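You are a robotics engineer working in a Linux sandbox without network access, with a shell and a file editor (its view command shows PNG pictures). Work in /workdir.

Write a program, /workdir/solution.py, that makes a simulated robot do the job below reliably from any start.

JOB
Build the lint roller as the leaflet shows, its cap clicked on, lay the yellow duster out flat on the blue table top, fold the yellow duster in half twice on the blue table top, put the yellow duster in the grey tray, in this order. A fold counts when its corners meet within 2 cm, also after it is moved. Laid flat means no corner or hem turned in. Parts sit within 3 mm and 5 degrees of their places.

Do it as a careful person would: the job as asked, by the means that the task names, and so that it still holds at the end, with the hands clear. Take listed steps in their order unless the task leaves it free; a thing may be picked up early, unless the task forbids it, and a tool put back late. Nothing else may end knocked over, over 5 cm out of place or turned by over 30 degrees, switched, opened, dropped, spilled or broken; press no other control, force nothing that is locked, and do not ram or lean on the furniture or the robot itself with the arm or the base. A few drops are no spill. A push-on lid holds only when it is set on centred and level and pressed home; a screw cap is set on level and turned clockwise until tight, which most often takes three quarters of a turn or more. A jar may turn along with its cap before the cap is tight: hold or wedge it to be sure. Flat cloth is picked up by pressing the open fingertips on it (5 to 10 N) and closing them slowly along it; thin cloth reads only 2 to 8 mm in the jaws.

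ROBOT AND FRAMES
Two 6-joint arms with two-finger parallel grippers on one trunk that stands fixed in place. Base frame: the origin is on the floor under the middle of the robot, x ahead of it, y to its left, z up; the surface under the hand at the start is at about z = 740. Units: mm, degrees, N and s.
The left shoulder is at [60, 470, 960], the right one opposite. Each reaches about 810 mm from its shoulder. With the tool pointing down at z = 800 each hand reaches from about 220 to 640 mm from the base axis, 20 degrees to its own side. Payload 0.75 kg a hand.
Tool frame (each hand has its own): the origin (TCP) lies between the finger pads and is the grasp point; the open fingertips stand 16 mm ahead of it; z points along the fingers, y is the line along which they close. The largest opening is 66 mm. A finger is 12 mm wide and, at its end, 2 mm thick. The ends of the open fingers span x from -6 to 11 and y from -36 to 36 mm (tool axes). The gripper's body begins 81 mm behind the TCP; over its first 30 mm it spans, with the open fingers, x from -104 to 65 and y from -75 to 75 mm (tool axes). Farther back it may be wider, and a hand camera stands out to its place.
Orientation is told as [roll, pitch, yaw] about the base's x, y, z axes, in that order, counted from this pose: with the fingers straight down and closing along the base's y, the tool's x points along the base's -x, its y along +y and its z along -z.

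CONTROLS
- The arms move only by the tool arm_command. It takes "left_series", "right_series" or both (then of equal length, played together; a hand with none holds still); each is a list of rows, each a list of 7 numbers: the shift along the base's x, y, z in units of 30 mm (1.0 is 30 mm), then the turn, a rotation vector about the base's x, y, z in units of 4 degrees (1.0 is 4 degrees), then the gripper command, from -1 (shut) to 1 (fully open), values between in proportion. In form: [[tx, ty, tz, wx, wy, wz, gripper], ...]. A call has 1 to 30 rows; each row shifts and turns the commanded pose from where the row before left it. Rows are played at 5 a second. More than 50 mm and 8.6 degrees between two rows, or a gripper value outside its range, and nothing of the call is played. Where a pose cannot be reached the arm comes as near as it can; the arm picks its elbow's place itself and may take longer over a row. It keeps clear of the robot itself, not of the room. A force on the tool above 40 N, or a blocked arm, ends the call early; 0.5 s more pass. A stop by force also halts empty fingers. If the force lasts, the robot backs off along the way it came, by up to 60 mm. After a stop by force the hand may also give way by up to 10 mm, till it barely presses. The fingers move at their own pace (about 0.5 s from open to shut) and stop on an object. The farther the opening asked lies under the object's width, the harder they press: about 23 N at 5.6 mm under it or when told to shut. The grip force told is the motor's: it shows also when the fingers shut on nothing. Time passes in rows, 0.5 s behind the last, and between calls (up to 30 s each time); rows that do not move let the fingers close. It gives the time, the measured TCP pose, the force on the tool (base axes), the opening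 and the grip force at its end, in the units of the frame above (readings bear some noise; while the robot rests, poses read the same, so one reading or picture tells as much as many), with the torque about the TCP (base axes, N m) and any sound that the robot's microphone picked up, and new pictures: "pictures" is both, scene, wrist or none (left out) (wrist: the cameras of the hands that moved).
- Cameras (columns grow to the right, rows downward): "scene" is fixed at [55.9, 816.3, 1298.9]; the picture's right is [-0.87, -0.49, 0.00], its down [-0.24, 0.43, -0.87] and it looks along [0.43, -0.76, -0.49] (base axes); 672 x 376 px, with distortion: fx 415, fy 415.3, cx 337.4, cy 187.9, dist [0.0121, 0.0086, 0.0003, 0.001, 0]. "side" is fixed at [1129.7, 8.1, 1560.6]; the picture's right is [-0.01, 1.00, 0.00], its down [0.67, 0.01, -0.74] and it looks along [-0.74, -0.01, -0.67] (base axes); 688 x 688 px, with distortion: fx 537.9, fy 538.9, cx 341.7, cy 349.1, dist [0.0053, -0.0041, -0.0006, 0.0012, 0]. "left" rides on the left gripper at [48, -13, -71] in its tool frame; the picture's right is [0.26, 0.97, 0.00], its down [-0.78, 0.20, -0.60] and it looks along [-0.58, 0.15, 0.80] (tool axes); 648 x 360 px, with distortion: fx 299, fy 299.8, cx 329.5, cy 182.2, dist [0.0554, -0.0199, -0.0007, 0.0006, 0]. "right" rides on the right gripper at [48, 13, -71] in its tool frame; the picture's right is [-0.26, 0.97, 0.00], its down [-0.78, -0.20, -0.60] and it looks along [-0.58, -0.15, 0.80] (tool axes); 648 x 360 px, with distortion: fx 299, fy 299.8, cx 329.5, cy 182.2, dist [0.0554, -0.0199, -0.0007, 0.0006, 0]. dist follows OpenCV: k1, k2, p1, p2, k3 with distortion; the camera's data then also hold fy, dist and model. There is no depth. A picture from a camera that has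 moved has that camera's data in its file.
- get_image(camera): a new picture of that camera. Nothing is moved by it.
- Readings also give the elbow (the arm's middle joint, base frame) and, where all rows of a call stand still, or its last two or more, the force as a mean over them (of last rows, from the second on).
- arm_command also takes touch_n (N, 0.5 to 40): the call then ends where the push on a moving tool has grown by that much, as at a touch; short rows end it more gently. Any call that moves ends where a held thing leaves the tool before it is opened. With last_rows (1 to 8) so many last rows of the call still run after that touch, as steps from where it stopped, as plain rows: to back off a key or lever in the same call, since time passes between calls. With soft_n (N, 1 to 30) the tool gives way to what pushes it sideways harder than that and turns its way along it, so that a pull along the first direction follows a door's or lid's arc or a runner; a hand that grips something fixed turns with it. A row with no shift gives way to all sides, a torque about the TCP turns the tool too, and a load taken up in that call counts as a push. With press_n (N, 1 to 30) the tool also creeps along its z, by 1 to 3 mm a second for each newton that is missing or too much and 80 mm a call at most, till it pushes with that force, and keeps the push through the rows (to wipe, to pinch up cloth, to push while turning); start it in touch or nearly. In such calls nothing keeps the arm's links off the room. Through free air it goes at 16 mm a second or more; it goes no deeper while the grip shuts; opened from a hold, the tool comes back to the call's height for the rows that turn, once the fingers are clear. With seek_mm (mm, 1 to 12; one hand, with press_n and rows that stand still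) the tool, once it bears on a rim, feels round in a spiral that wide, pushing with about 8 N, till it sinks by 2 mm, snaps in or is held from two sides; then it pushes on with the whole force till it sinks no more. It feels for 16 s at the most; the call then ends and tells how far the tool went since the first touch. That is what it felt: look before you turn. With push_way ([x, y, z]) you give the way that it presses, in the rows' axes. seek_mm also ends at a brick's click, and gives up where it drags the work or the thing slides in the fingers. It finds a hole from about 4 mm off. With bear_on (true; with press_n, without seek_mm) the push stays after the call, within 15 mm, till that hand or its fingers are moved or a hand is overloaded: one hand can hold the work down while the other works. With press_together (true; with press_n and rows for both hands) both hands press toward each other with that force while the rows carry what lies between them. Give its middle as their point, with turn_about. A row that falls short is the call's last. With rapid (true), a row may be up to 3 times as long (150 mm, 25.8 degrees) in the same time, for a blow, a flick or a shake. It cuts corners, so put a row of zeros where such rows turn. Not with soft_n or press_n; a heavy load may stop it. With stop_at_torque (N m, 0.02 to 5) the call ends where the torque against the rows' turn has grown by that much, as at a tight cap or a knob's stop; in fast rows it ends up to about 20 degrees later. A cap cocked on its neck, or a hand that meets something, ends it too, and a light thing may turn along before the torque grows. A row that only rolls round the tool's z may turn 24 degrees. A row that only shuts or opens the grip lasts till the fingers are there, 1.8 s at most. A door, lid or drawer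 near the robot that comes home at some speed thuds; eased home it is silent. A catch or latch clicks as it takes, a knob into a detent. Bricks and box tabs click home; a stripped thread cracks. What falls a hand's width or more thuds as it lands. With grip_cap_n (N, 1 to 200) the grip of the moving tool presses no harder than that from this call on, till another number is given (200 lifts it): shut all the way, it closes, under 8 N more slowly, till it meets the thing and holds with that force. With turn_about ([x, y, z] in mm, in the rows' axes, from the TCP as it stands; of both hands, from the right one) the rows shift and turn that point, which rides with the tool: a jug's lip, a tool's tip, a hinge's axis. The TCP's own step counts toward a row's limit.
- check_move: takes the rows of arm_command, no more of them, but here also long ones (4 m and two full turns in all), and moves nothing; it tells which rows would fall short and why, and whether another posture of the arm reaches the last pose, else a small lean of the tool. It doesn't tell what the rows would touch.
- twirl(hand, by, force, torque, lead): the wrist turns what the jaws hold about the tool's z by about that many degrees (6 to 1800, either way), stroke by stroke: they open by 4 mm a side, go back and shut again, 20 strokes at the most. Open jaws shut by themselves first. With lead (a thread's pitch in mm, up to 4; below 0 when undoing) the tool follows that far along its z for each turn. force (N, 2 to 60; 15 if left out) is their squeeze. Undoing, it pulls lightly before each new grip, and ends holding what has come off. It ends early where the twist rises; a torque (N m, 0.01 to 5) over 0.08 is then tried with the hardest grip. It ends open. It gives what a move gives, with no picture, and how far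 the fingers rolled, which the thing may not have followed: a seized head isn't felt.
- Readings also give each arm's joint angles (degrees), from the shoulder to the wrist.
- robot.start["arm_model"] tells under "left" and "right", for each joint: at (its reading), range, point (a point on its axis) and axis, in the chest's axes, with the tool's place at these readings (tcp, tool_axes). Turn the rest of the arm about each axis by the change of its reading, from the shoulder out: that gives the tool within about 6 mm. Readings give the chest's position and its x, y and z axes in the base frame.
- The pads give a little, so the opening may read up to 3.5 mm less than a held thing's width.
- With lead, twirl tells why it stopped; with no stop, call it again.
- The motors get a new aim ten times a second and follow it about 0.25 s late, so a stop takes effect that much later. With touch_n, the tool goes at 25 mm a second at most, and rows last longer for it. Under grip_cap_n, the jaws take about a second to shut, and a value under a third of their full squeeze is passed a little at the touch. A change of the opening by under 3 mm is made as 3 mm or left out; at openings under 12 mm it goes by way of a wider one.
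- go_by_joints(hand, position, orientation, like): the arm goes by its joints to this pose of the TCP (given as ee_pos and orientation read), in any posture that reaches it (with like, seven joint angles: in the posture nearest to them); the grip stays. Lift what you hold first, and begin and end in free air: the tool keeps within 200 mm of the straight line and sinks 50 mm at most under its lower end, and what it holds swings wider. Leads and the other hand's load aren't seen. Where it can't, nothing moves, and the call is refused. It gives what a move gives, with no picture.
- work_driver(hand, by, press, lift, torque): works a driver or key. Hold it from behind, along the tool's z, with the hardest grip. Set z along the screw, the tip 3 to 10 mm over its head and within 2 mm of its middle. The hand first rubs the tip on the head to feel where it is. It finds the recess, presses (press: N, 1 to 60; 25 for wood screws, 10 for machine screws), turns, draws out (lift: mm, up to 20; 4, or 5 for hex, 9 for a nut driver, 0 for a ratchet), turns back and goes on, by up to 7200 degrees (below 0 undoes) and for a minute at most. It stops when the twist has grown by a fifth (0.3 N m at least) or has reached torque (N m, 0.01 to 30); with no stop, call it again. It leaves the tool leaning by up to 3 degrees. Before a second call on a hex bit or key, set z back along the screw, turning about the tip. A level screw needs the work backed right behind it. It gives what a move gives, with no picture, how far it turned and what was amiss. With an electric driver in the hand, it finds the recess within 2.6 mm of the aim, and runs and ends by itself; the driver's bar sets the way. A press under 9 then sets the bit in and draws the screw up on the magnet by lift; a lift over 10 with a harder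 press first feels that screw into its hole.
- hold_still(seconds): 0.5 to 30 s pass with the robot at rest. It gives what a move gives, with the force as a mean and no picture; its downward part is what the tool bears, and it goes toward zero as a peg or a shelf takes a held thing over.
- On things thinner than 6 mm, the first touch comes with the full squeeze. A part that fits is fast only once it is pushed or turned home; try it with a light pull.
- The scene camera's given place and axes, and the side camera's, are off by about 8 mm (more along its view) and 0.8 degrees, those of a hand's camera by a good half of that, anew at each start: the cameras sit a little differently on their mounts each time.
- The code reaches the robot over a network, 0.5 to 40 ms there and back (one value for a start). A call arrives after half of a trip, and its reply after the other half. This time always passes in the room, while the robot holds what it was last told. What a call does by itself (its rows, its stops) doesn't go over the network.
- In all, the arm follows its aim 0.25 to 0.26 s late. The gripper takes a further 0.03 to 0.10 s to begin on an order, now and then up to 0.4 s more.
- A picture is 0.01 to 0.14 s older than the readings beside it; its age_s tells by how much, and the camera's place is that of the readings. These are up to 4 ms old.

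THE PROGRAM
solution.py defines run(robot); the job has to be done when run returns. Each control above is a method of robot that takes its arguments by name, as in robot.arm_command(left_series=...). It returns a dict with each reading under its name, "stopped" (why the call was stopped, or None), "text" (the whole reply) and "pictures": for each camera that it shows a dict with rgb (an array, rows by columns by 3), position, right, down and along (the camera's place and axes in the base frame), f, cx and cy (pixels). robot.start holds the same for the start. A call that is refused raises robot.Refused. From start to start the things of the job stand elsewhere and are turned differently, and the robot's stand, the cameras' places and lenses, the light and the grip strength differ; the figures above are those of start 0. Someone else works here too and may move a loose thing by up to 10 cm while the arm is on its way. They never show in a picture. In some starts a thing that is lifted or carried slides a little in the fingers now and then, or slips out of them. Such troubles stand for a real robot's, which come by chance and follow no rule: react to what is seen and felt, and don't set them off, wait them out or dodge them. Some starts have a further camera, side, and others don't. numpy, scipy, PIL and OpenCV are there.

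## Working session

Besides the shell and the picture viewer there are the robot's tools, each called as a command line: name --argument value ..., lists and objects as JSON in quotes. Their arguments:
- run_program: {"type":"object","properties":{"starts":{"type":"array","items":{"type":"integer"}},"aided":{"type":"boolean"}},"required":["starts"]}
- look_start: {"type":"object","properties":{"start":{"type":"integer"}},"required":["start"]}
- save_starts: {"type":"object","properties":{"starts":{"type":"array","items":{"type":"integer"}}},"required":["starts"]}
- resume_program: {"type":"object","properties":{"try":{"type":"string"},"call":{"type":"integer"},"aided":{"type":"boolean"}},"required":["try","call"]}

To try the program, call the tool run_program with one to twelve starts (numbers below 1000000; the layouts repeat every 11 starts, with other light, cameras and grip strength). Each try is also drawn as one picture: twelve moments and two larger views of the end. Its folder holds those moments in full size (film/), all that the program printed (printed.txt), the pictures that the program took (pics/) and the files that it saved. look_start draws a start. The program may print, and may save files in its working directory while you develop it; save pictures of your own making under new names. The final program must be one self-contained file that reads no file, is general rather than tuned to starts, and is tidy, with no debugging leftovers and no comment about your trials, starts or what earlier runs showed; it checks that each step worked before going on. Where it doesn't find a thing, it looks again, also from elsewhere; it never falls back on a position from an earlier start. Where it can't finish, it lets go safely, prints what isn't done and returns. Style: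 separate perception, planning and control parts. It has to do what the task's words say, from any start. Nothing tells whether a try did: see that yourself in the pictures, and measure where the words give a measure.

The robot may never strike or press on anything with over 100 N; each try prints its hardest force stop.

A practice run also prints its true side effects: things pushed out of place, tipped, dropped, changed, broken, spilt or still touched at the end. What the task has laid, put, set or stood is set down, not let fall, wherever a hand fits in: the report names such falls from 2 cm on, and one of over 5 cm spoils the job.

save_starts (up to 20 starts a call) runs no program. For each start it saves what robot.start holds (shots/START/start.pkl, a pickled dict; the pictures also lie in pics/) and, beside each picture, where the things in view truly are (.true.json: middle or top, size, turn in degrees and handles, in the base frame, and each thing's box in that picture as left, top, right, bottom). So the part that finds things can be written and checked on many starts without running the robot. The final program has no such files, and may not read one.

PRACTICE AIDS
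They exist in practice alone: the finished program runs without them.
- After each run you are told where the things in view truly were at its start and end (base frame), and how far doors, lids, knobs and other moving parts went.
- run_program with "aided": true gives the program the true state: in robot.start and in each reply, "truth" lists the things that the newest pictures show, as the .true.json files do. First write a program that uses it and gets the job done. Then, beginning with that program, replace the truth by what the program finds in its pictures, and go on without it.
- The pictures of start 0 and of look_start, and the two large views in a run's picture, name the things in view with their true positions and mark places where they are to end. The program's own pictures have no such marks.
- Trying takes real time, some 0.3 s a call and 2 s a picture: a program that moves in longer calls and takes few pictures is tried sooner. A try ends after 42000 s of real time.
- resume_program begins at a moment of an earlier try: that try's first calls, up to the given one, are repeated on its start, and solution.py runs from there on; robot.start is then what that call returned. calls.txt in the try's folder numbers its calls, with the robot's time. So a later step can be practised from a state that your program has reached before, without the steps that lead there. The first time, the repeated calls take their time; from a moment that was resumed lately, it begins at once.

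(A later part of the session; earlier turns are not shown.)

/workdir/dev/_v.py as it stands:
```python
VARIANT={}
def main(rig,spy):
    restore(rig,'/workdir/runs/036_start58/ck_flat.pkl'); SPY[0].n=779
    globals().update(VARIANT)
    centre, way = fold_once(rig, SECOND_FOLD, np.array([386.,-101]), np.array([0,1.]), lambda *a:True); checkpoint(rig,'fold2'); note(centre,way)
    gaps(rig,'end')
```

View /workdir/view/m.png

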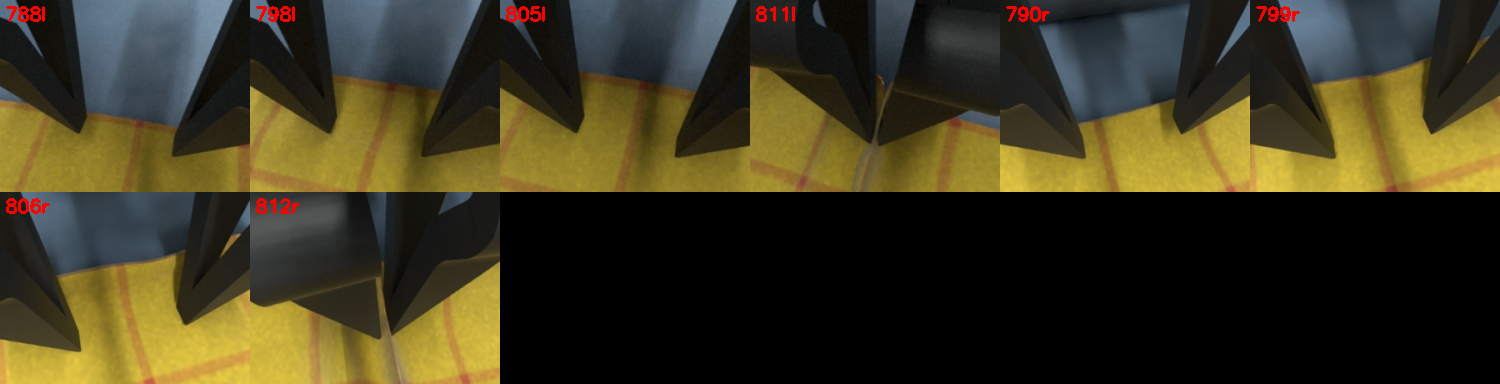

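```bash
cd /workdir && for r in 044 045 046 047 048; do echo "== $r"; sed 's/ t=[0-9]* rt=[0-9]*//' runs/${r}_start58/out.txt | cut -c1-200 | tail -16; done; cat dev/x_m3.py
```

```text
== 044
[766] dragged [[485, 101, 747], [476, -208, 744], [471, -215, 743], [467, 127, 742]] open 0.48 top 768.0 
[766] GAPS [  8.6  31.6 309.1 316.3 335.1 342. ] rel [[10, 150, 3], [1, -159, 0], [-4, -166, -1], [-8, 176, -2]]
[770] released [[485, 101, 747], [476, -208, 744], [471, -215, 743], [467, 127, 742]] open 0.48 top 768.0 
[770] GAPS [  8.6  31.6 309.1 316.3 335.1 342. ] rel [[10, 150, 3], [1, -159, 0], [-4, -166, -1], [-8, 176, -2]]
[775] RECT (175, 175) sides [171.1 334.3 172.4 342. ] faults [14.9 11.5] [[485, 101, 747], [476, -208, 744], [471, -215, 743], [467, 127, 742]] open 0.48 top 768.0 
[775] GAPS [  8.7  32.  309.1 316.3 335.1 342. ]
Traceback (most recent call last):
  File "solution.py", line 2397, in run
    try: main(rig,spy)
         ~~~~^^^^^^^^^
  File "solution.py", line 2450, in main
    look_at_rectangle(rig,mid+30*way,(175,175),CLOTH_Z+6)
    ~~~~~~~~~~~~~~~~~^^^^^^^^^^^^^^^^^^^^^^^^^^^^^^^^^^^^
  File "solution.py", line 2157, in look_at_rectangle
    raise Setback("the duster doesn't lie as it should")
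<run_path>.Setback: the duster doesn't lie as it should
== 045
[774] step 10 tips [ 387.6 -108.4  742.4] roll 0.68 F [  4.3  -5.2 -11.9] M [12.  9. -0.] w 43.9
[775] step 10 tips [ 387.6 -107.9  742.1] roll 0.17 F [  4.9  -6.1 -12.5] M [ 3. 12. -5.] w 43.9
[776] step 10 tips [ 387.5 -107.8  742.3] roll -0.74 F [  4.7  -6.5 -12. ] M [-26.  12.  -8.] w 43.9
[777] step 10 tips [ 388.3 -107.6  742.8] roll -1.64 F [  5.2  -6.8 -12.2] M [-28.   6. -11.] w 43.6
[778] step 10 tips [ 389.  -106.3  743.2] roll -2.27 F [  3.5  -5.6 -12.3] M [-16.  20. -11.] w 43.6
[779] step 10 tips [ 389.  -106.4  743.3] roll -2.99 F [  3.9  -6.1 -12.1] M [-28.  14.  -4.] w 43.6
[787] start tips [ 394.5 -100.3  744. ] roll 5.83 F [  4.5  -3.6 -21.3] M [74. 31. 11.] w 44.2
[788] step 22 tips [395.4 -99.7 743.6] roll 5.03 F [  5.9  -5.4 -28.1] M [59. 23.  3.] w 44.2
[789] step 22 tips [395.3 -99.8 743.3] roll 4.00 F [  4.3  -4.9 -25.2] M [50. 24. -4.] w 44.2
[790] step 22 tips [395.2 -99.6 743.3] roll 3.70 F [  4.3  -4.  -24.1] M [53. 21. -2.] w 43.9
[791] step 22 tips [395.1 -99.6 742.9] roll 2.47 F [  3.7  -4.5 -23.9] M [59. 26. -1.] w 44.2
[792] step 22 tips [395.  -99.3 742.4] roll 1.86 F [  4.2  -4.6 -24.2] M [51. 23. -2.] w 44.2
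[793] step 22 tips [395.1 -99.3 742.1] roll 0.95 F [  3.8  -5.  -23.7] M [49. 24. -2.] w 44.2
[794] step 22 tips [395.3 -99.3 741.7] roll 0.23 F [  4.5  -6.7 -24.6] M [15. 25. -2.] w 44.2
[795] step 22 tips [395.3 -99.1 741.8] roll -0.37 F [  4.4  -7.  -23.3] M [-39.  28. -12.] w 43.6
[796] step 22 tips [395.1 -98.9 742.1] roll -0.98 F [  5.   -8.5 -24.3] M [-48.  28. -13.] w 43.6
== 046
[780] dragged [[481, 148, 746], [477, -201, 744], [473, -206, 743], [470, 150, 742]] open 0.49 top 756.0 
[780] GAPS [  6.  11. 349. 351. 354. 356.] rel [[6, 175, 2], [2, -174, 0], [-2, -179, -1], [-5, 177, -2]]
[784] released [[481, 148, 746], [477, -201, 744], [473, -206, 743], [470, 150, 742]] open 0.49 top 756.0 
[784] GAPS [  6.  11. 349. 351. 354. 356.] rel [[6, 175, 2], [2, -174, 0], [-2, -179, -1], [-5, 177, -2]]
[789] RECT (175, 175) sides [171.8 347.4 174.2 350.2] faults [6.1 6.2] [[481, 148, 746], [477, -201, 744], [473, -206, 743], [470, 150, 742]] open 0.49 top 756.0 
[789] GAPS [  6.5  11.9 349.  351.1 354.1 356. ]
Traceback (most recent call last):
  File "solution.py", line 2397, in run
    try: main(rig,spy)
         ~~~~^^^^^^^^^
  File "solution.py", line 2463, in main
    look_at_rectangle(rig,mid+30*way,(175,175),CLOTH_Z+6)
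    ~~~~~~~~~~~~~~~~~^^^^^^^^^^^^^^^^^^^^^^^^^^^^^^^^^^^^
  File "solution.py", line 2157, in look_at_rectangle
    raise Setback("the duster doesn't lie as it should")
<run_path>.Setback: the duster doesn't lie as it should
== 047
[754] roll 0.13127013858381215
[756] shut [390.9 -45.4 743.5] 4.0 9.2
[757] gripped [[482, 118, 746], [477, -199, 744], [473, -204, 743], [471, 121, 742]] open 0.45 top 780.0 
[759] 60 [[484, 96, 746], [479, -181, 744], [475, -186, 743], [474, 99, 742]] open 0.4 top 814.0 
[760] 4.0
[762] lifted [[480, -35, 795], [456, -75, 799], [456, -63, 793], [466, -39, 791]] open 0.08 top 971.0 
[762] GAPS [12. 15. 26. 37. 37. 47.] rel [[16, 18, 0], [-8, -22, 4], [-8, -10, -2], [2, 14, -4]]
[765] back [[463, 70, 758], [434, 33, 757], [439, 40, 757], [450, 66, 754]] open 0.08 top 939.0 
[765] GAPS [ 9. 14. 28. 37. 38. 47.] rel [[16, 18, 2], [-12, -19, 0], [-8, -12, 0], [4, 14, -2]]
[767] ramp [[477, 41, 748], [451, 4, 741], [471, 28, 741], [459, 40, 743]] open 0.23 top 801.0 
[767] GAPS [14. 17. 18. 31. 37. 45.] rel [[12, 13, 5], [-14, -24, -2], [6, 0, -2], [-6, 12, 0]]
[769] dragged [[478, 12, 748], [455, -24, 741], [472, 2, 741], [459, 12, 743]] open 0.25 top 777.0 
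[769] GAPS [12. 16. 19. 31. 36. 43.] rel [[12, 12, 5], [-11, -24, -2], [6, 2, -2], [-7, 12, 0]]
[773] released [[478, 12, 749], [455, -24, 741], [472, 2, 741], [459, 12, 744]] open 0.26 top 768.0 
[773] GAPS [12. 16. 19. 31. 36. 43.] rel [[12, 12, 5], [-11, -24, -3], [6, 2, -3], [-7, 12, 0]]
[774]  [[478, 12, 749], [455, -24, 741], [472, 2, 741], [459, 12, 744]] open 0.26 top 768.0 
== 048
[761] shut [391.8 -44.8 742.2] 3.3 23.1
[762] gripped [[483, 117, 746], [477, -199, 744], [473, -203, 743], [473, 120, 742]] open 0.45 top 782.0 
[763] SHORT right [383.6 -58.7 772.5] [391.8 -44.8 800. ]
[765] lifted [[481, -34, 797], [455, -73, 800], [457, -61, 794], [471, -38, 793]] open 0.08 top 972.0 
[765] GAPS [11. 12. 27. 36. 38. 47.] rel [[15, 18, 1], [-11, -22, 4], [-9, -10, -2], [5, 14, -3]]
[767] [394.  90. 928.] [[470, 96, 766], [437, 60, 762], [442, 71, 762], [459, 94, 761]] open 0.08 top 940.0 
[769] [391.  59. 898.] [[470, 90, 741], [434, 49, 741], [445, 56, 741], [459, 91, 741]] open 0.1 top 911.0 
[771] [393.  29. 898.] [[475, 72, 742], [424, 43, 741], [439, 41, 741], [467, 74, 741]] open 0.12 top 910.0 
[773] [392.   1. 887.] [[483, 63, 741], [421, 44, 741], [438, 39, 741], [474, 67, 741]] open 0.14 top 900.0 
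[775] [392. -36. 881.] [[485, 35, 742], [415, 25, 741], [426, 22, 741], [475, 39, 741]] open 0.14 top 894.0 
[777] [391. -74. 850.] [[490, 33, 741], [416, 23, 741], [426, 21, 741], [477, 38, 741]] open 0.18 top 862.0 
[779] [ 389. -115.  815.] [[494, 17, 741], [415, 3, 741], [424, 7, 741], [477, 22, 741]] open 0.22 top 828.0 
[781] [ 391. -158.  771.] [[492, -3, 742], [414, -18, 741], [424, -14, 741], [476, 0, 741]] open 0.24 top 784.0 
[783] [ 390. -185.  761.] [[491, -27, 742], [414, -43, 741], [423, -39, 741], [475, -24, 741]] open 0.24 top 775.0 
[786] released [[491, -26, 742], [414, -42, 741], [423, -39, 741], [475, -23, 741]] open 0.25 top 767.0 
[786] GAPS [ 9. 16. 54. 64. 69. 79.] rel [[40, 6, 1], [-37, -10, 0], [-28, -6, 0], [24, 10, 0]]
def main(rig,spy):
    restore(rig,'/workdir/runs/036_start58/ck_flat.pkl'); SPY[0].n=737
    V=dict(lead=0,roll=30,off=0,steps=[(-135,190),(-105,168),(-75,155),(-45,146),(-10,138),(30,108),(70,70),(115,28),(140,22)]); V.update(VARIANT); h='right'
    corners=look_at_rectangle(rig,np.array([385,-50.]),(350,175))
    way=unit(side_along(corners,toward(-90))); az=heading(way)+90; mid=corners.mean(0)-V['lead']/2*way+V['off']*toward(az)
    pose=tips_at(at_height(mid,TABLE_Z),tool_axes(az,0))
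    rig.travel(h,backed_off(pose,42),opening=44)
    touch_down(rig,{h:pose},12); P=level(rig,[h]); v=rig.look(h,**P); note('down',rig.pose(h).p-pose.p,find_middle(v,rig.tips(h)[:2],az))
    rig.play({h:[]},14,(44,SHUT),**P); rig.grip([h],SHUT)
    note('shut',rig.tips(h),rig.width(h),rig.reply[h+'_finger_force']); duster(rig,tag='gripped')
    base=rig.tips(h)[:2]
    def go(steps,pace=12): rig.lead({h:[Pose(at_height(base+s*way,TABLE_Z+z),rot(r*at_height(toward(az),0))@tool_axes(az,0)) for s,z,r in steps]},pace)
    go([(0,60,0)]); go([(0,210,0)]); gaps(rig,'lifted'); R=V['roll']
    for s,z in V['steps']: go([(s,z,R)]); duster(rig,tag=f'{rig.tips(h).round()}')
    rig.grip([h],(SHUT,20),4); rig.move(h,backed_off(rig.pose(h),80),12); gaps(rig,'released')
```

```bash
cd /workdir && ls && ls src dev && wc -l src/* && cat build.py && cat mk.sh lay.sh
```

```text
build.py
dev
lay.sh
mk.sh
pics
runs
shots
solution.py
src
src_bak_020
src_bak_023
src_bak_036
src_bak_049
start0
tools_mont.py
view
dev:
__pycache__
_v.py
_x.py
cal1.py
cal2.pkl
cal2.py
cal3.py
cal4.py
cl.py
dry.py
dry2.py
ed.py
fit0.py
hooks.py
hull.py
kin0.py
last.py
lay.py
layouts.pkl
lib0.py
near.py
seq.py
sol.py
t1.py
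t10.py
t11.py
t12.py
t13.py
t14.py
t15.py
t16.py
t17.py
t18.py
t19.py
t2.py
t20.py
t21.py
t22.py
t23.py
t24.py
t25.py
t26.py
t3.py
t30.py
t31.py
t32.py
t33.py
t34.py
t4.py
t40.py
t41.py
t42.py
t43.py
t5.py
t6.py
t7.py
t8.py
t9.py
tc.py
tq.py
v.py
x_all.py
x_build.py
x_c1.py
x_c2.py
x_c3.py
x_carry.py
x_edge.py
x_f2.py
x_f5.py
x_ff.py
x_g1.py
x_g2.py
x_g3.py
x_lay.py
x_lv.py
x_m2.py
x_m3.py
x_p1.py
x_p2.py
x_p3.py
x_p4.py
x_peck.py
x_pick.py
x_servo.py
x_step.py
x_survey.py
zoom.py

src:
a_geometry.py
b_vision.py
c_scene.py
d_cloth.py
e_planning.py
f_control.py
g_survey.py
h_roller.py
i_duster.py
j_folding.py
   243 src/a_geometry.py
   389 src/b_vision.py
   110 src/c_scene.py
   127 src/d_cloth.py
   486 src/e_planning.py
   113 src/f_control.py
    74 src/g_survey.py
   323 src/h_roller.py
   321 src/i_duster.py
   223 src/j_folding.py
  2409 total
import glob,sys
src=''.join(open(f).read() for f in sorted(glob.glob('/workdir/src/[a-z]_*.py')))
open('/workdir/dev/sol.py','w').write(src)
if len(sys.argv)>1:
    if sys.argv[1]=='final': src=''.join(l for l in src.splitlines(True) if not l.rstrip().endswith('#D'))
    extra='' if sys.argv[1]=='final' else open('/workdir/dev/hooks.py').read()+(open(sys.argv[1]).read() if sys.argv[1]!='dev' else '')
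    open('/workdir/solution.py','w').write(src+extra)
#!/bin/sh
cd /workdir && cat dev/cl.py "$1" > dev/_x.py && python3 build.py dev/_x.py && python3 -c "import ast;ast.parse(open('/workdir/solution.py').read())" && echo built
#!/bin/sh
cd /workdir; (echo "VARIANT=$1"; cat ${2:-dev/x_lay.py}) > dev/_v.py; ./mk.sh dev/_v.py
```

```bash
cd /workdir && cat src/a_geometry.py src/f_control.py src/d_cloth.py
```

```text
"""Build a lint roller, then spread a duster, fold it twice and put it in a tray.

The program has five parts: geometry, perception, planning, control and the job.
Lengths are in mm and angles in degrees, in the robot's base frame unless told otherwise.
"""
from collections import namedtuple
from copy import copy
from functools import cache
from itertools import product

import cv2
import numpy as np
from scipy.optimize import least_squares
from scipy.spatial.transform import Rotation

# ======================================================================================
# Geometry
# ======================================================================================

TABLE_Z = 740.0
HANDS = ("left", "right")
OPEN, SHUT = 66.0, 0.0
UP = np.array([0.0, 0.0, 1.0])
TOOL_DOWN = np.diag([-1.0, 1.0, -1.0])
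TIPS = np.array([3.9, 0.0, 15.4])


class Failure(Exception):
    """A step of the job can't be done."""


class Setback(Exception):
    """A step went wrong, but it can be begun anew."""


def unit(v):
    v = np.asarray(v, float)
    return v / np.maximum(np.linalg.norm(v, axis=-1, keepdims=True), 1e-9)


def norm(v):
    return np.linalg.norm(v, axis=-1)


def rot(vector):
    """The matrix of a rotation vector."""
    return cv2.Rodrigues(np.radians(np.asarray(vector, float)))[0]


def rotvec(matrix):
    return np.degrees(Rotation.from_matrix(matrix).as_rotvec())


def turn_between(a, b):
    """The least rotation that takes direction a to direction b."""
    axis = np.cross(a, b)
    return rot(unit(axis) * np.degrees(np.arctan2(norm(axis), np.dot(a, b))))


def heading(v):
    return np.degrees(np.arctan2(v[1], v[0]))


def toward(angle):
    return np.array([np.cos(np.radians(angle)), np.sin(np.radians(angle))])


def wrap(angle):
    return (angle + 180) % 360 - 180


def at_height(xy, z):
    return np.array([xy[0], xy[1], z], float)


def tool_axes(azimuth, lean):
    """Tool axes with the fingers leaning from straight down toward the azimuth."""
    return rot([0, 0, azimuth]) @ rot([0, -lean, 0]) @ TOOL_DOWN


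class Pose(namedtuple("Pose", "p R")):
    """A place p and axes R (as columns)."""

    def __matmul__(self, other):
        return Pose(self.p + self.R @ other.p, self.R @ other.R)

    def inverse(self):
        return Pose(-self.p @ self.R, self.R.T)

    def to_world(self, points):
        return np.asarray(points, float) @ self.R.T + self.p

    def to_local(self, points):
        return (np.asarray(points, float) - self.p) @ self.R

    def shifted(self, by):
        return Pose(self.p + by, self.R)

    def nudged(self, step):
        """Shifted by step[:3] and turned by step[3:], both in its own axes."""
        return self @ Pose(np.asarray(step[:3], float), rot(step[3:]))

    def step_to(self, other):
        change = self.inverse() @ other
        return np.r_[change.p, rotvec(change.R)]


def between(a, b, share):
    """The pose that lies by that share along the straight way from pose a to pose b."""
    return a.nudged(share * a.step_to(b))


def upright(xy, z=TABLE_Z):
    return Pose(at_height(xy, z), np.eye(3))


def tips_at(point, axes):
    """The tool's pose that has the middle of the fingertips at a point."""
    return Pose(np.asarray(point, float) - axes @ TIPS, axes)


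def distance_to_segment(points, a, b):
    share = np.clip((points - a) @ (b - a) / max((b - a) @ (b - a), 1e-9), 0, 1)
    return norm(points - a - share[..., None] * (b - a))


class Arm:
    """The kinematics of one arm, with the calibration of its joints and its camera."""

    UPPER = np.array([60.0, 0.0, 300.0])
    FOREARM, HAND = 300.0, 199.75
    LIMITS = np.array([[-170, -98, 22, -120, 18, -168], [170, 66, 170, 120, 121, 168]])
    LINK_TO_TOOL = np.array([[0.0, 0, 1], [0, 1, 0], [-1, 0, 0]])

    def __init__(self, hand):
        self.hand = hand
        self.side = side = 1 if hand == "right" else -1
        self.shoulder = np.array([60.0, -470.0 * side, 960.0])
        self.offsets = np.zeros(6)
        along = unit([-0.5766, -0.1527 * side, 0.8026])
        right = unit(np.cross([0, 0, side], along) * side * -1)
        self.mount = Pose(np.array([48.1, 12.7 * side, -71.4]),
                          np.column_stack([right, np.cross(along, right), along]))

    def links(self, q):
        """The elbow, the wrist and the tool's pose at the joint angles q."""
        waist = rot([0, 0, self.side * q[0]])
        elbow = self.shoulder + waist @ rot([0, q[1], 0]) @ self.UPPER
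        forearm = waist @ rot([0, q[1] + q[2] - 90, 0])
        wrist = elbow + self.FOREARM * forearm[:, 0]
        axes = (forearm @ rot([self.side * q[3], 0, 0]) @ rot([0, q[4], 0])
                @ rot([self.side * q[5], 0, 0]) @ self.LINK_TO_TOOL)
        return elbow, wrist, Pose(wrist + self.HAND * axes[:, 2], axes)

    def pose(self, q):
        return self.links(q)[2]

    def joints(self, pose):
        """The joint angles for a tool pose, with the arm stretched where it is too far."""
        span = pose.p - self.HAND * pose.R[:, 2] - self.shoulder
        upper = norm(self.UPPER)
        length = np.clip(norm(span), 20, upper + self.FOREARM - 1e-6)
        rise = np.degrees(np.arcsin(unit(span)[2]))
        at_shoulder, at_wrist = (np.degrees(np.arccos((a * a + length ** 2 - b * b) / (2 * a * length)))
                                 for a, b in ((upper, self.FOREARM), (self.FOREARM, upper)))
        lift = np.degrees(np.arctan2(self.UPPER[2], self.UPPER[0])) - rise - at_shoulder
        dip = at_wrist - rise
        m = (rot([0, 0, heading(span)]) @ rot([0, dip, 0])).T @ pose.R @ self.LINK_TO_TOOL.T
        return np.array([self.side * heading(span), lift, dip + 90 - lift,
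                         self.side * heading([-m[2, 0], m[1, 0]]),
                         np.degrees(np.arccos(np.clip(m[0, 0], -1, 1))),
                         self.side * heading([m[0, 2], m[0, 1]])])

    def leeway(self, pose):
        """How far the joints are from their limits at a tool pose; below zero it is out of reach."""
        q = self.joints(pose) - self.offsets
        return min((q - self.LIMITS[0]).min(), (self.LIMITS[1] - q).min())

    def at_ease(self, pose):
        """Whether a tool pose is far enough within reach for the arm's sag to do no harm."""
        return norm(pose.p - self.HAND * pose.R[:, 2] - self.shoulder) < 582 and self.joints(pose)[4] < 115

    def capsules(self, pose):
        """The arm at a tool pose as segments with radii."""
        elbow, wrist, _ = self.links(self.joints(pose))
        hand = [((0, 0, -200), (0, 0, -100), 45), ((0, -65, -90), (0, 65, -90), 32),
                ((-95, 0, -117), (-20, 0, -117), 32), ((20, 0, -86), (52, 0, -86), 22), ((0, 0, -80), (4, 0, 0), 25)]
        return [(elbow, wrist, 45)] + [(*pose.to_world([a, b]), radius) for a, b, radius in hand]

    def reading(self, reply):
        """The joint angles and the tool's pose as the motors tell them."""
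        q = np.delete(np.array(reply[self.hand + "_joint angles"], float), 2)
        turn = Rotation.from_euler("xyz", reply[self.hand + "_orientation"], degrees=True)
        return q, Pose(np.array(reply[self.hand + "_ee_pos"], float), turn.as_matrix() @ TOOL_DOWN)

    def corrected(self, q, told, play=0.0):
        """Where the tool truly is when the motors tell q and the pose told."""
        return self.pose(q + self.offsets + play) @ self.pose(q).inverse() @ told

    def outward(self, point):
        return heading(np.asarray(point)[:2] - self.shoulder[:2])


# A finger's cross sections in the tool frame: z, the span in x, the span in y beyond the opening.
FINGER_SECTIONS = [(15.4, (-0.9, 8.7), (0, 2.2)), (-30, (-19, 21), (3, 22)), (-40, (-28, 31), (3, 28)),
                   (-52, (-26, 29), (3, 28)), (-66, (-19, 21), (3, 27))]
# The spans of the gripper's rail, back plate, bracket, front block, motor and wrist in the tool frame.
GRIPPER_BOXES = [((-17, 17), (-75, 75), (-100, -76)), ((-35, 33), (-75, 75), (-101, -98)),
                 ((-38, -20), (-13, 13), (-135, -87)), ((-115, -58), (-24, 24), (-138, -97)),
                 ((-35, 15), (-22, 22), (-135, -100)), ((-33, 33), (-33, 33), (-225, -135))]


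def finger_blocks(opening):
    """The corners of the convex pieces of both fingers, in the tool frame."""
    return [np.array([[x, side * (opening / 2 + y), z] for z, xs, ys in pair for x in xs for y in ys])
            for side in (-1, 1) for pair in zip(FINGER_SECTIONS, FINGER_SECTIONS[1:])]


# The roller's parts as stacks of round or ten-sided prisms (radius, bottom, top, sides),
# with the further circles (radius, height) that show on them.
Shape = namedtuple("Shape", "prisms circles")
SHAPES = {
    "holder": Shape([(36.0, 0, 5, 0), (16.4, 5, 48.7, 0)], []),
    "handle": Shape([(10.9, 48.7, 97.2, 0), (28.0, 97.2, 101.2, 0), (5.0, 101.2, 210.5, 0)], [(3.4, 213.4)]),
    "ring": Shape([(16.35, 0.6, 11.55, 0)], [(5.7, 12)]),
    "drum": Shape([(18.15, 0, 88, 10)], [(5.2, 88)]),
    "roll": Shape([(23.5, 0, 100, 0)], [(19.7, 100)]),
    "cap": Shape([(22.0, 0.3, 3, 0), (10.5, 3, 17.2, 0)], []),
    "cover": Shape([(27.2, 0, 125, 0)], []),
}
SHAPES["stand"] = Shape(SHAPES["holder"].prisms + SHAPES["handle"].prisms, SHAPES["handle"].circles)
PARTS = ("ring", "drum", "roll", "cap", "cover")

# A body's pose has its origin in the middle of its foot and its z along its axis.
Body = namedtuple("Body", "name pose")


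def height_of(name):
    return SHAPES[name].prisms[-1][2]


def radius_of(name):
    return max(prism[0] for prism in SHAPES[name].prisms)


# ======================================================================================
# Control
# ======================================================================================

class Rig:
    """Moves the hands to true poses and takes their pictures.

    Every move starts from where the tool is read to be, so the joints' lag never adds up.
    """

    # How far the command of each joint must turn back before friction lets the joint follow.
    DEAD_BAND = np.array([0.6, 0.9, 0.9, 0.1, 0.1, 0.1])

    def __init__(self, robot):
        self.robot, self.reply = robot, robot.start
        self.arms = {hand: Arm(hand) for hand in HANDS}
        self.openings = {hand: OPEN if self.width(hand) > 60 else SHUT for hand in HANDS}
        self.ways = {hand: np.zeros(6) for hand in HANDS}
        self.held = dict.fromkeys(HANDS)
        self.heard = []
        self.scene = Scene()

    def pose(self, hand):
        return self.arms[hand].corrected(*self.arms[hand].reading(self.reply))

    def tips(self, hand):
        return self.pose(hand).to_world(TIPS)

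    def width(self, hand):
        return self.reply[hand + "_grip_width"]

    def force(self, hand):
        return np.array(self.reply.get(hand + "_mean force", self.reply[hand + "_force"]))

    def torque(self, hand):
        return np.array(self.reply[hand + "_ft_torque"])

    def _rows(self, hand, path, count, opening, gradually):
        arm = self.arms[hand]
        angles = [arm.joints(pose) - arm.offsets for pose in [self.pose(hand)] + list(path)]
        told, first_ways, turning = [arm.pose(angles[0])], self.ways[hand], angles[0]
        for q in angles[1:]:
            moved = np.abs(q - turning) > 0.04
            self.ways[hand] = np.where(moved, np.sign(q - turning), self.ways[hand])
            turning = np.where(moved, q, turning)
            told.append(arm.pose(q + (self.ways[hand] - first_ways) * self.DEAD_BAND / 2))
        told += told[-1:] * (count - len(path))
        last = self.openings[hand] = self.openings[hand] if opening is None else opening
        first = self.width(hand) if gradually else last
        return np.array([np.r_[(b.p - a.p) / 30, rotvec(b.R @ a.R.T) / 4, width / 33 - 1]
                         for a, b, width in zip(told, told[1:], np.linspace(first, last, count))])

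    def play(self, paths, rest=1, opening=None, gradually=False, **options):
        """Lead the hands along their paths, one pose a row. Returns why it was stopped, if it was.

        The fingers go to the opening at once, or gradually over all the rows.
        """
        count = max(map(len, paths.values())) + rest
        rows = {hand: self._rows(hand, path, count, opening, gradually) for hand, path in paths.items()}
        # Rows that are longer than the robot takes are split.
        parts = 1 + int(max(max(norm(r[:, :3]).max() / 1.62, norm(r[:, 3:6]).max() / 2.1) for r in rows.values()))
        rows = {hand: np.repeat(r / np.r_[[parts] * 6, 1], parts, 0).tolist() for hand, r in rows.items()}
        for first in range(0, count * parts, 30):
            series = {hand + "_series": r[first:first + 30] for hand, r in rows.items()}
            self.reply = self.robot.arm_command(**series, **options)
            self.heard.append(str(self.reply.get("heard", "")))
            if self.reply["stopped"]:
                break
        self.scene.arms = {hand: arm.capsules(self.pose(hand)) for hand, arm in self.arms.items()}
        return self.reply["stopped"]

    def move_all(self, goals, pace=40.0, **options):
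        return self.play({hand: straight(self.pose(hand), goal, pace) for hand, goal in goals.items()}, **options)

    def move(self, hand, goal, pace=40.0, **options):
        return self.move_all({hand: goal}, pace, **options)

    def shift(self, hand, by, **options):
        return self.move(hand, self.pose(hand).shifted(by), **options)

    def grip(self, hands, opening, rest=2, **options):
        return self.play(dict.fromkeys(hands, []), rest, opening, **options)

    def travel(self, hand, goal, **options):
        """Go to a pose that may be far off, clear of the things on the table."""
        arm, held = self.arms[hand], self.held[hand]
        points = hand_points(arm, self.width(hand), held)
        path = plan_route(self.scene, arm, self.pose(hand), goal, points, 28.0 if held else 38.0)
        return self.play({hand: path}, **options)

    def lead(self, stops, pace=25.0, **options):
        """Lead the tips of one or both hands in step through their stops."""
        paths = plan_lead(self.arms, {hand: self.pose(hand) for hand in stops}, stops, pace)
        r=self.play(paths, **options) #D
        for h in stops: #D
            if norm(self.tips(h)-stops[h][-1].p)>22: note('SHORT',h,self.tips(h),stops[h][-1].p) #D
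        return r #D
        return self.play(paths, **options)

    def settle(self, hand, goal, within=1.0, tries=8):
        """Take up the joints' friction until the tool is at the goal."""
        for _ in range(tries):
            step = self.pose(hand).step_to(goal)
            if norm(step[:3]) < within and norm(step[3:]) < within:
                return
            self.move(hand, goal, rest=0)

    def look(self, hand, **options):
        """A picture of the hand's camera, once the arm is at rest."""
        self.play({hand: []}, pictures="wrist", **options)
        return View(self.arms[hand], self.reply["pictures"][hand], self.reply)


# ======================================================================================
# Perception: the duster
# ======================================================================================

CLOTH_SIZE = 350.0
CLOTH_Z = TABLE_Z + 1.5
CLOTH_AREA = (150, -660), (790, 440)
# Red lines divide the duster into six strips each way, so one of them runs along its middle.
LINE_SPACING = CLOTH_SIZE / 6


class Silhouette:
    """Where the views show the duster over the table; what any of them shows bare is left out."""

    def __init__(self, views, low, high, pitch, z=CLOTH_Z):
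        grid = level_grid(low, high, z, pitch)
        self.low, self.pitch = grid[0, 0, :2], pitch
        cloth, bare = np.zeros((2, *grid.shape[:2]), np.float32)
        for view in views:
            pixels, yellow = view.project(grid), view.colours["yellow"]
            cloth = np.maximum(cloth, view.sample(yellow * view.free, pixels))
            bare = np.maximum(bare, view.sample((1 - yellow) * view.free * np.maximum(
                view.colours["table"], view.colours["lit"]), pixels))
        mask = cv2.morphologyEx(((cloth > 0.5) & (bare < 0.5)).astype(np.uint8), cv2.MORPH_OPEN, np.ones((2, 2)))
        contours = cv2.findContours(mask, cv2.RETR_EXTERNAL, cv2.CHAIN_APPROX_NONE)[0]
        contour = max(contours, key=cv2.contourArea, default=np.zeros((1, 1, 2), np.int32))
        self.mask = cv2.drawContours(np.zeros_like(mask), [contour], 0, 1, -1)
        self.depth = pitch * (cv2.distanceTransform(self.mask, cv2.DIST_L2, 5) - 0.5)
        self.area = pitch ** 2 * cv2.contourArea(contour)
        columns, rows = contour[:, 0].T
        self.rim = grid[rows, columns, :2]
        # Where the rim has no bare table next to it, the duster may go on out of sight.
        size = 2 * int(np.ceil(5 / pitch)) + 1
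        self.sure = cv2.dilate(bare, np.ones((size, size), np.uint8))[rows, columns] > 0.5
        self.views,self.grid=views,grid #D

    def inside(self, points):
        """How far the points lie within the rim."""
        cells = ((points - self.low) / self.pitch).astype(np.float32).reshape(len(points), -1, 2)
        return cv2.remap(self.depth, cells[..., 1], cells[..., 0], cv2.INTER_LINEAR).reshape(points.shape[:-1])

    def centre(self):
        return self.low + self.pitch * np.argwhere(self.mask).mean(0)

    def tip(self, way):
        """The point of the rim that lies farthest along a direction."""
        return self.rim[(self.rim @ way).argmax()]

    def corners(self):
        """The corners, counterclockwise, of the four straight lines that fit the rim best."""
        corners = cv2.boxPoints(cv2.minAreaRect(self.rim.astype(np.float32))).astype(float)
        corners = corners[np.argsort([heading(corner - corners.mean(0)) for corner in corners])]
        for reach in (25, 10, 5):
            lines = []
            for a, b in zip(corners, np.roll(corners, -1, 0)):
                share = (self.rim - a) @ (b - a) / norm(b - a) ** 2
                points = self.rim[self.sure & (distance_to_segment(self.rim, a, b) < reach) & (np.abs(share - 0.5) < 0.46)]
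                points = points if len(points) > 10 else np.array([a, b])
                dx, dy, x, y = cv2.fitLine(points.astype(np.float32), cv2.DIST_HUBER, 1.0, 0.01, 0.01).ravel()
                lines.append([dy, -dx, dx * y - dy * x])
            meets = np.cross(np.roll(lines, 1, 0), lines)
            if np.abs(meets[:, 2]).min() < 0.5:
                break
            corners = meets[:, :2] / meets[:, 2:]
        return corners


def sides_of(corners):
    return norm(np.roll(corners, -1, 0) - corners)


def rim_faults(silhouette, corners):
    """How far the worst corner is cut off, and how far the rim strays from the sides between the corners."""
    rim = silhouette.rim[silhouette.sure]
    stray = np.min([distance_to_segment(rim, a, b) for a, b in zip(corners, np.roll(corners, -1, 0))], 0)
    return max(norm(rim - corner).min() for corner in corners), np.percentile(stray, 99)


def side_along(corners, direction):
    """The side of a rectangle, as a vector, that points most nearly in a direction."""
    return max(np.roll(corners, -1, 0) - corners, key=lambda side: unit(side) @ direction)


def cloth_pixels(view, place, azimuth, alongs, acrosses):
    """The pixels of a grid on the cloth round a place: rows along the azimuth, columns across it."""
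    points = place + alongs[:, None, None] * toward(azimuth) + acrosses[:, None] * toward(azimuth + 90)
    return view.project(np.insert(points, 2, CLOTH_Z, 2))


def find_edge(view, place, azimuth):
    """How far from a place, along the azimuth, the duster begins; None if that doesn't show."""
    alongs = np.arange(-45, 20, 0.5)
    pixels = cloth_pixels(view, place, azimuth, alongs, np.arange(-12.0, 13))
    steps = view.sample((2 * view.colours["yellow"] - 1) * view.free, pixels).mean(1)
    edge = np.cumsum(steps).argmin()
    return alongs[edge] if steps[:edge].sum() < -5 and steps[edge:].sum() > 10 else None


def line_strength(view, place, azimuth, alongs, acrosses):
    """How clearly a red line runs along the azimuth at each of the offsets across it."""
    redness = np.log((view.smooth[..., 0] + 8) / (view.smooth[..., 1] + 8))
    pixels = [cloth_pixels(view, place, azimuth, alongs, acrosses + side) for side in (0, -5, 5)]
    here, *beside = (view.sample(redness, p) for p in pixels)
    weight = np.min([view.sample(view.colours["yellow"] * view.free, p) for p in pixels], 0)
    ridge = (here - 0.25 * np.min(beside, 0) - 0.75 * np.max(beside, 0)) * weight
    return np.convolve(ridge.sum(0) / np.maximum(weight.sum(0), 6), np.ones(5) / 5, "same")


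def find_middle(view, place, azimuth):
    """How far across the azimuth the nearest red line lies from a place on the flat duster, or None."""
    offsets = np.arange(-26, 26.1, 0.5)
    strength = sum(share * line_strength(view, place, azimuth, np.arange(-6.0, 25), offsets + k * LINE_SPACING)
                   for k, share in ((-1, 0.2), (0, 0.6), (1, 0.2)))
    LAST[0]=strength.max() #D
    return offsets[strength.argmax()] if strength.max() > 0.02 else None


def find_pinched_middle(view, place, azimuth):
    """The same for shut fingers that hide the middle line, as told by its two neighbours."""
    offsets = np.arange(20, 62, 0.5)
    strengths = [line_strength(view, place, azimuth, np.arange(-7.0, 8), side * offsets) for side in (1, -1)]
    LAST[:4]=[s.max() for s in strengths]+[offsets[s.argmax()] for s in strengths] #D
    if min(map(np.max, strengths)) < 0.02:
        return None
    return (offsets[strengths[0].argmax()] - offsets[strengths[1].argmax()]) / 2
```

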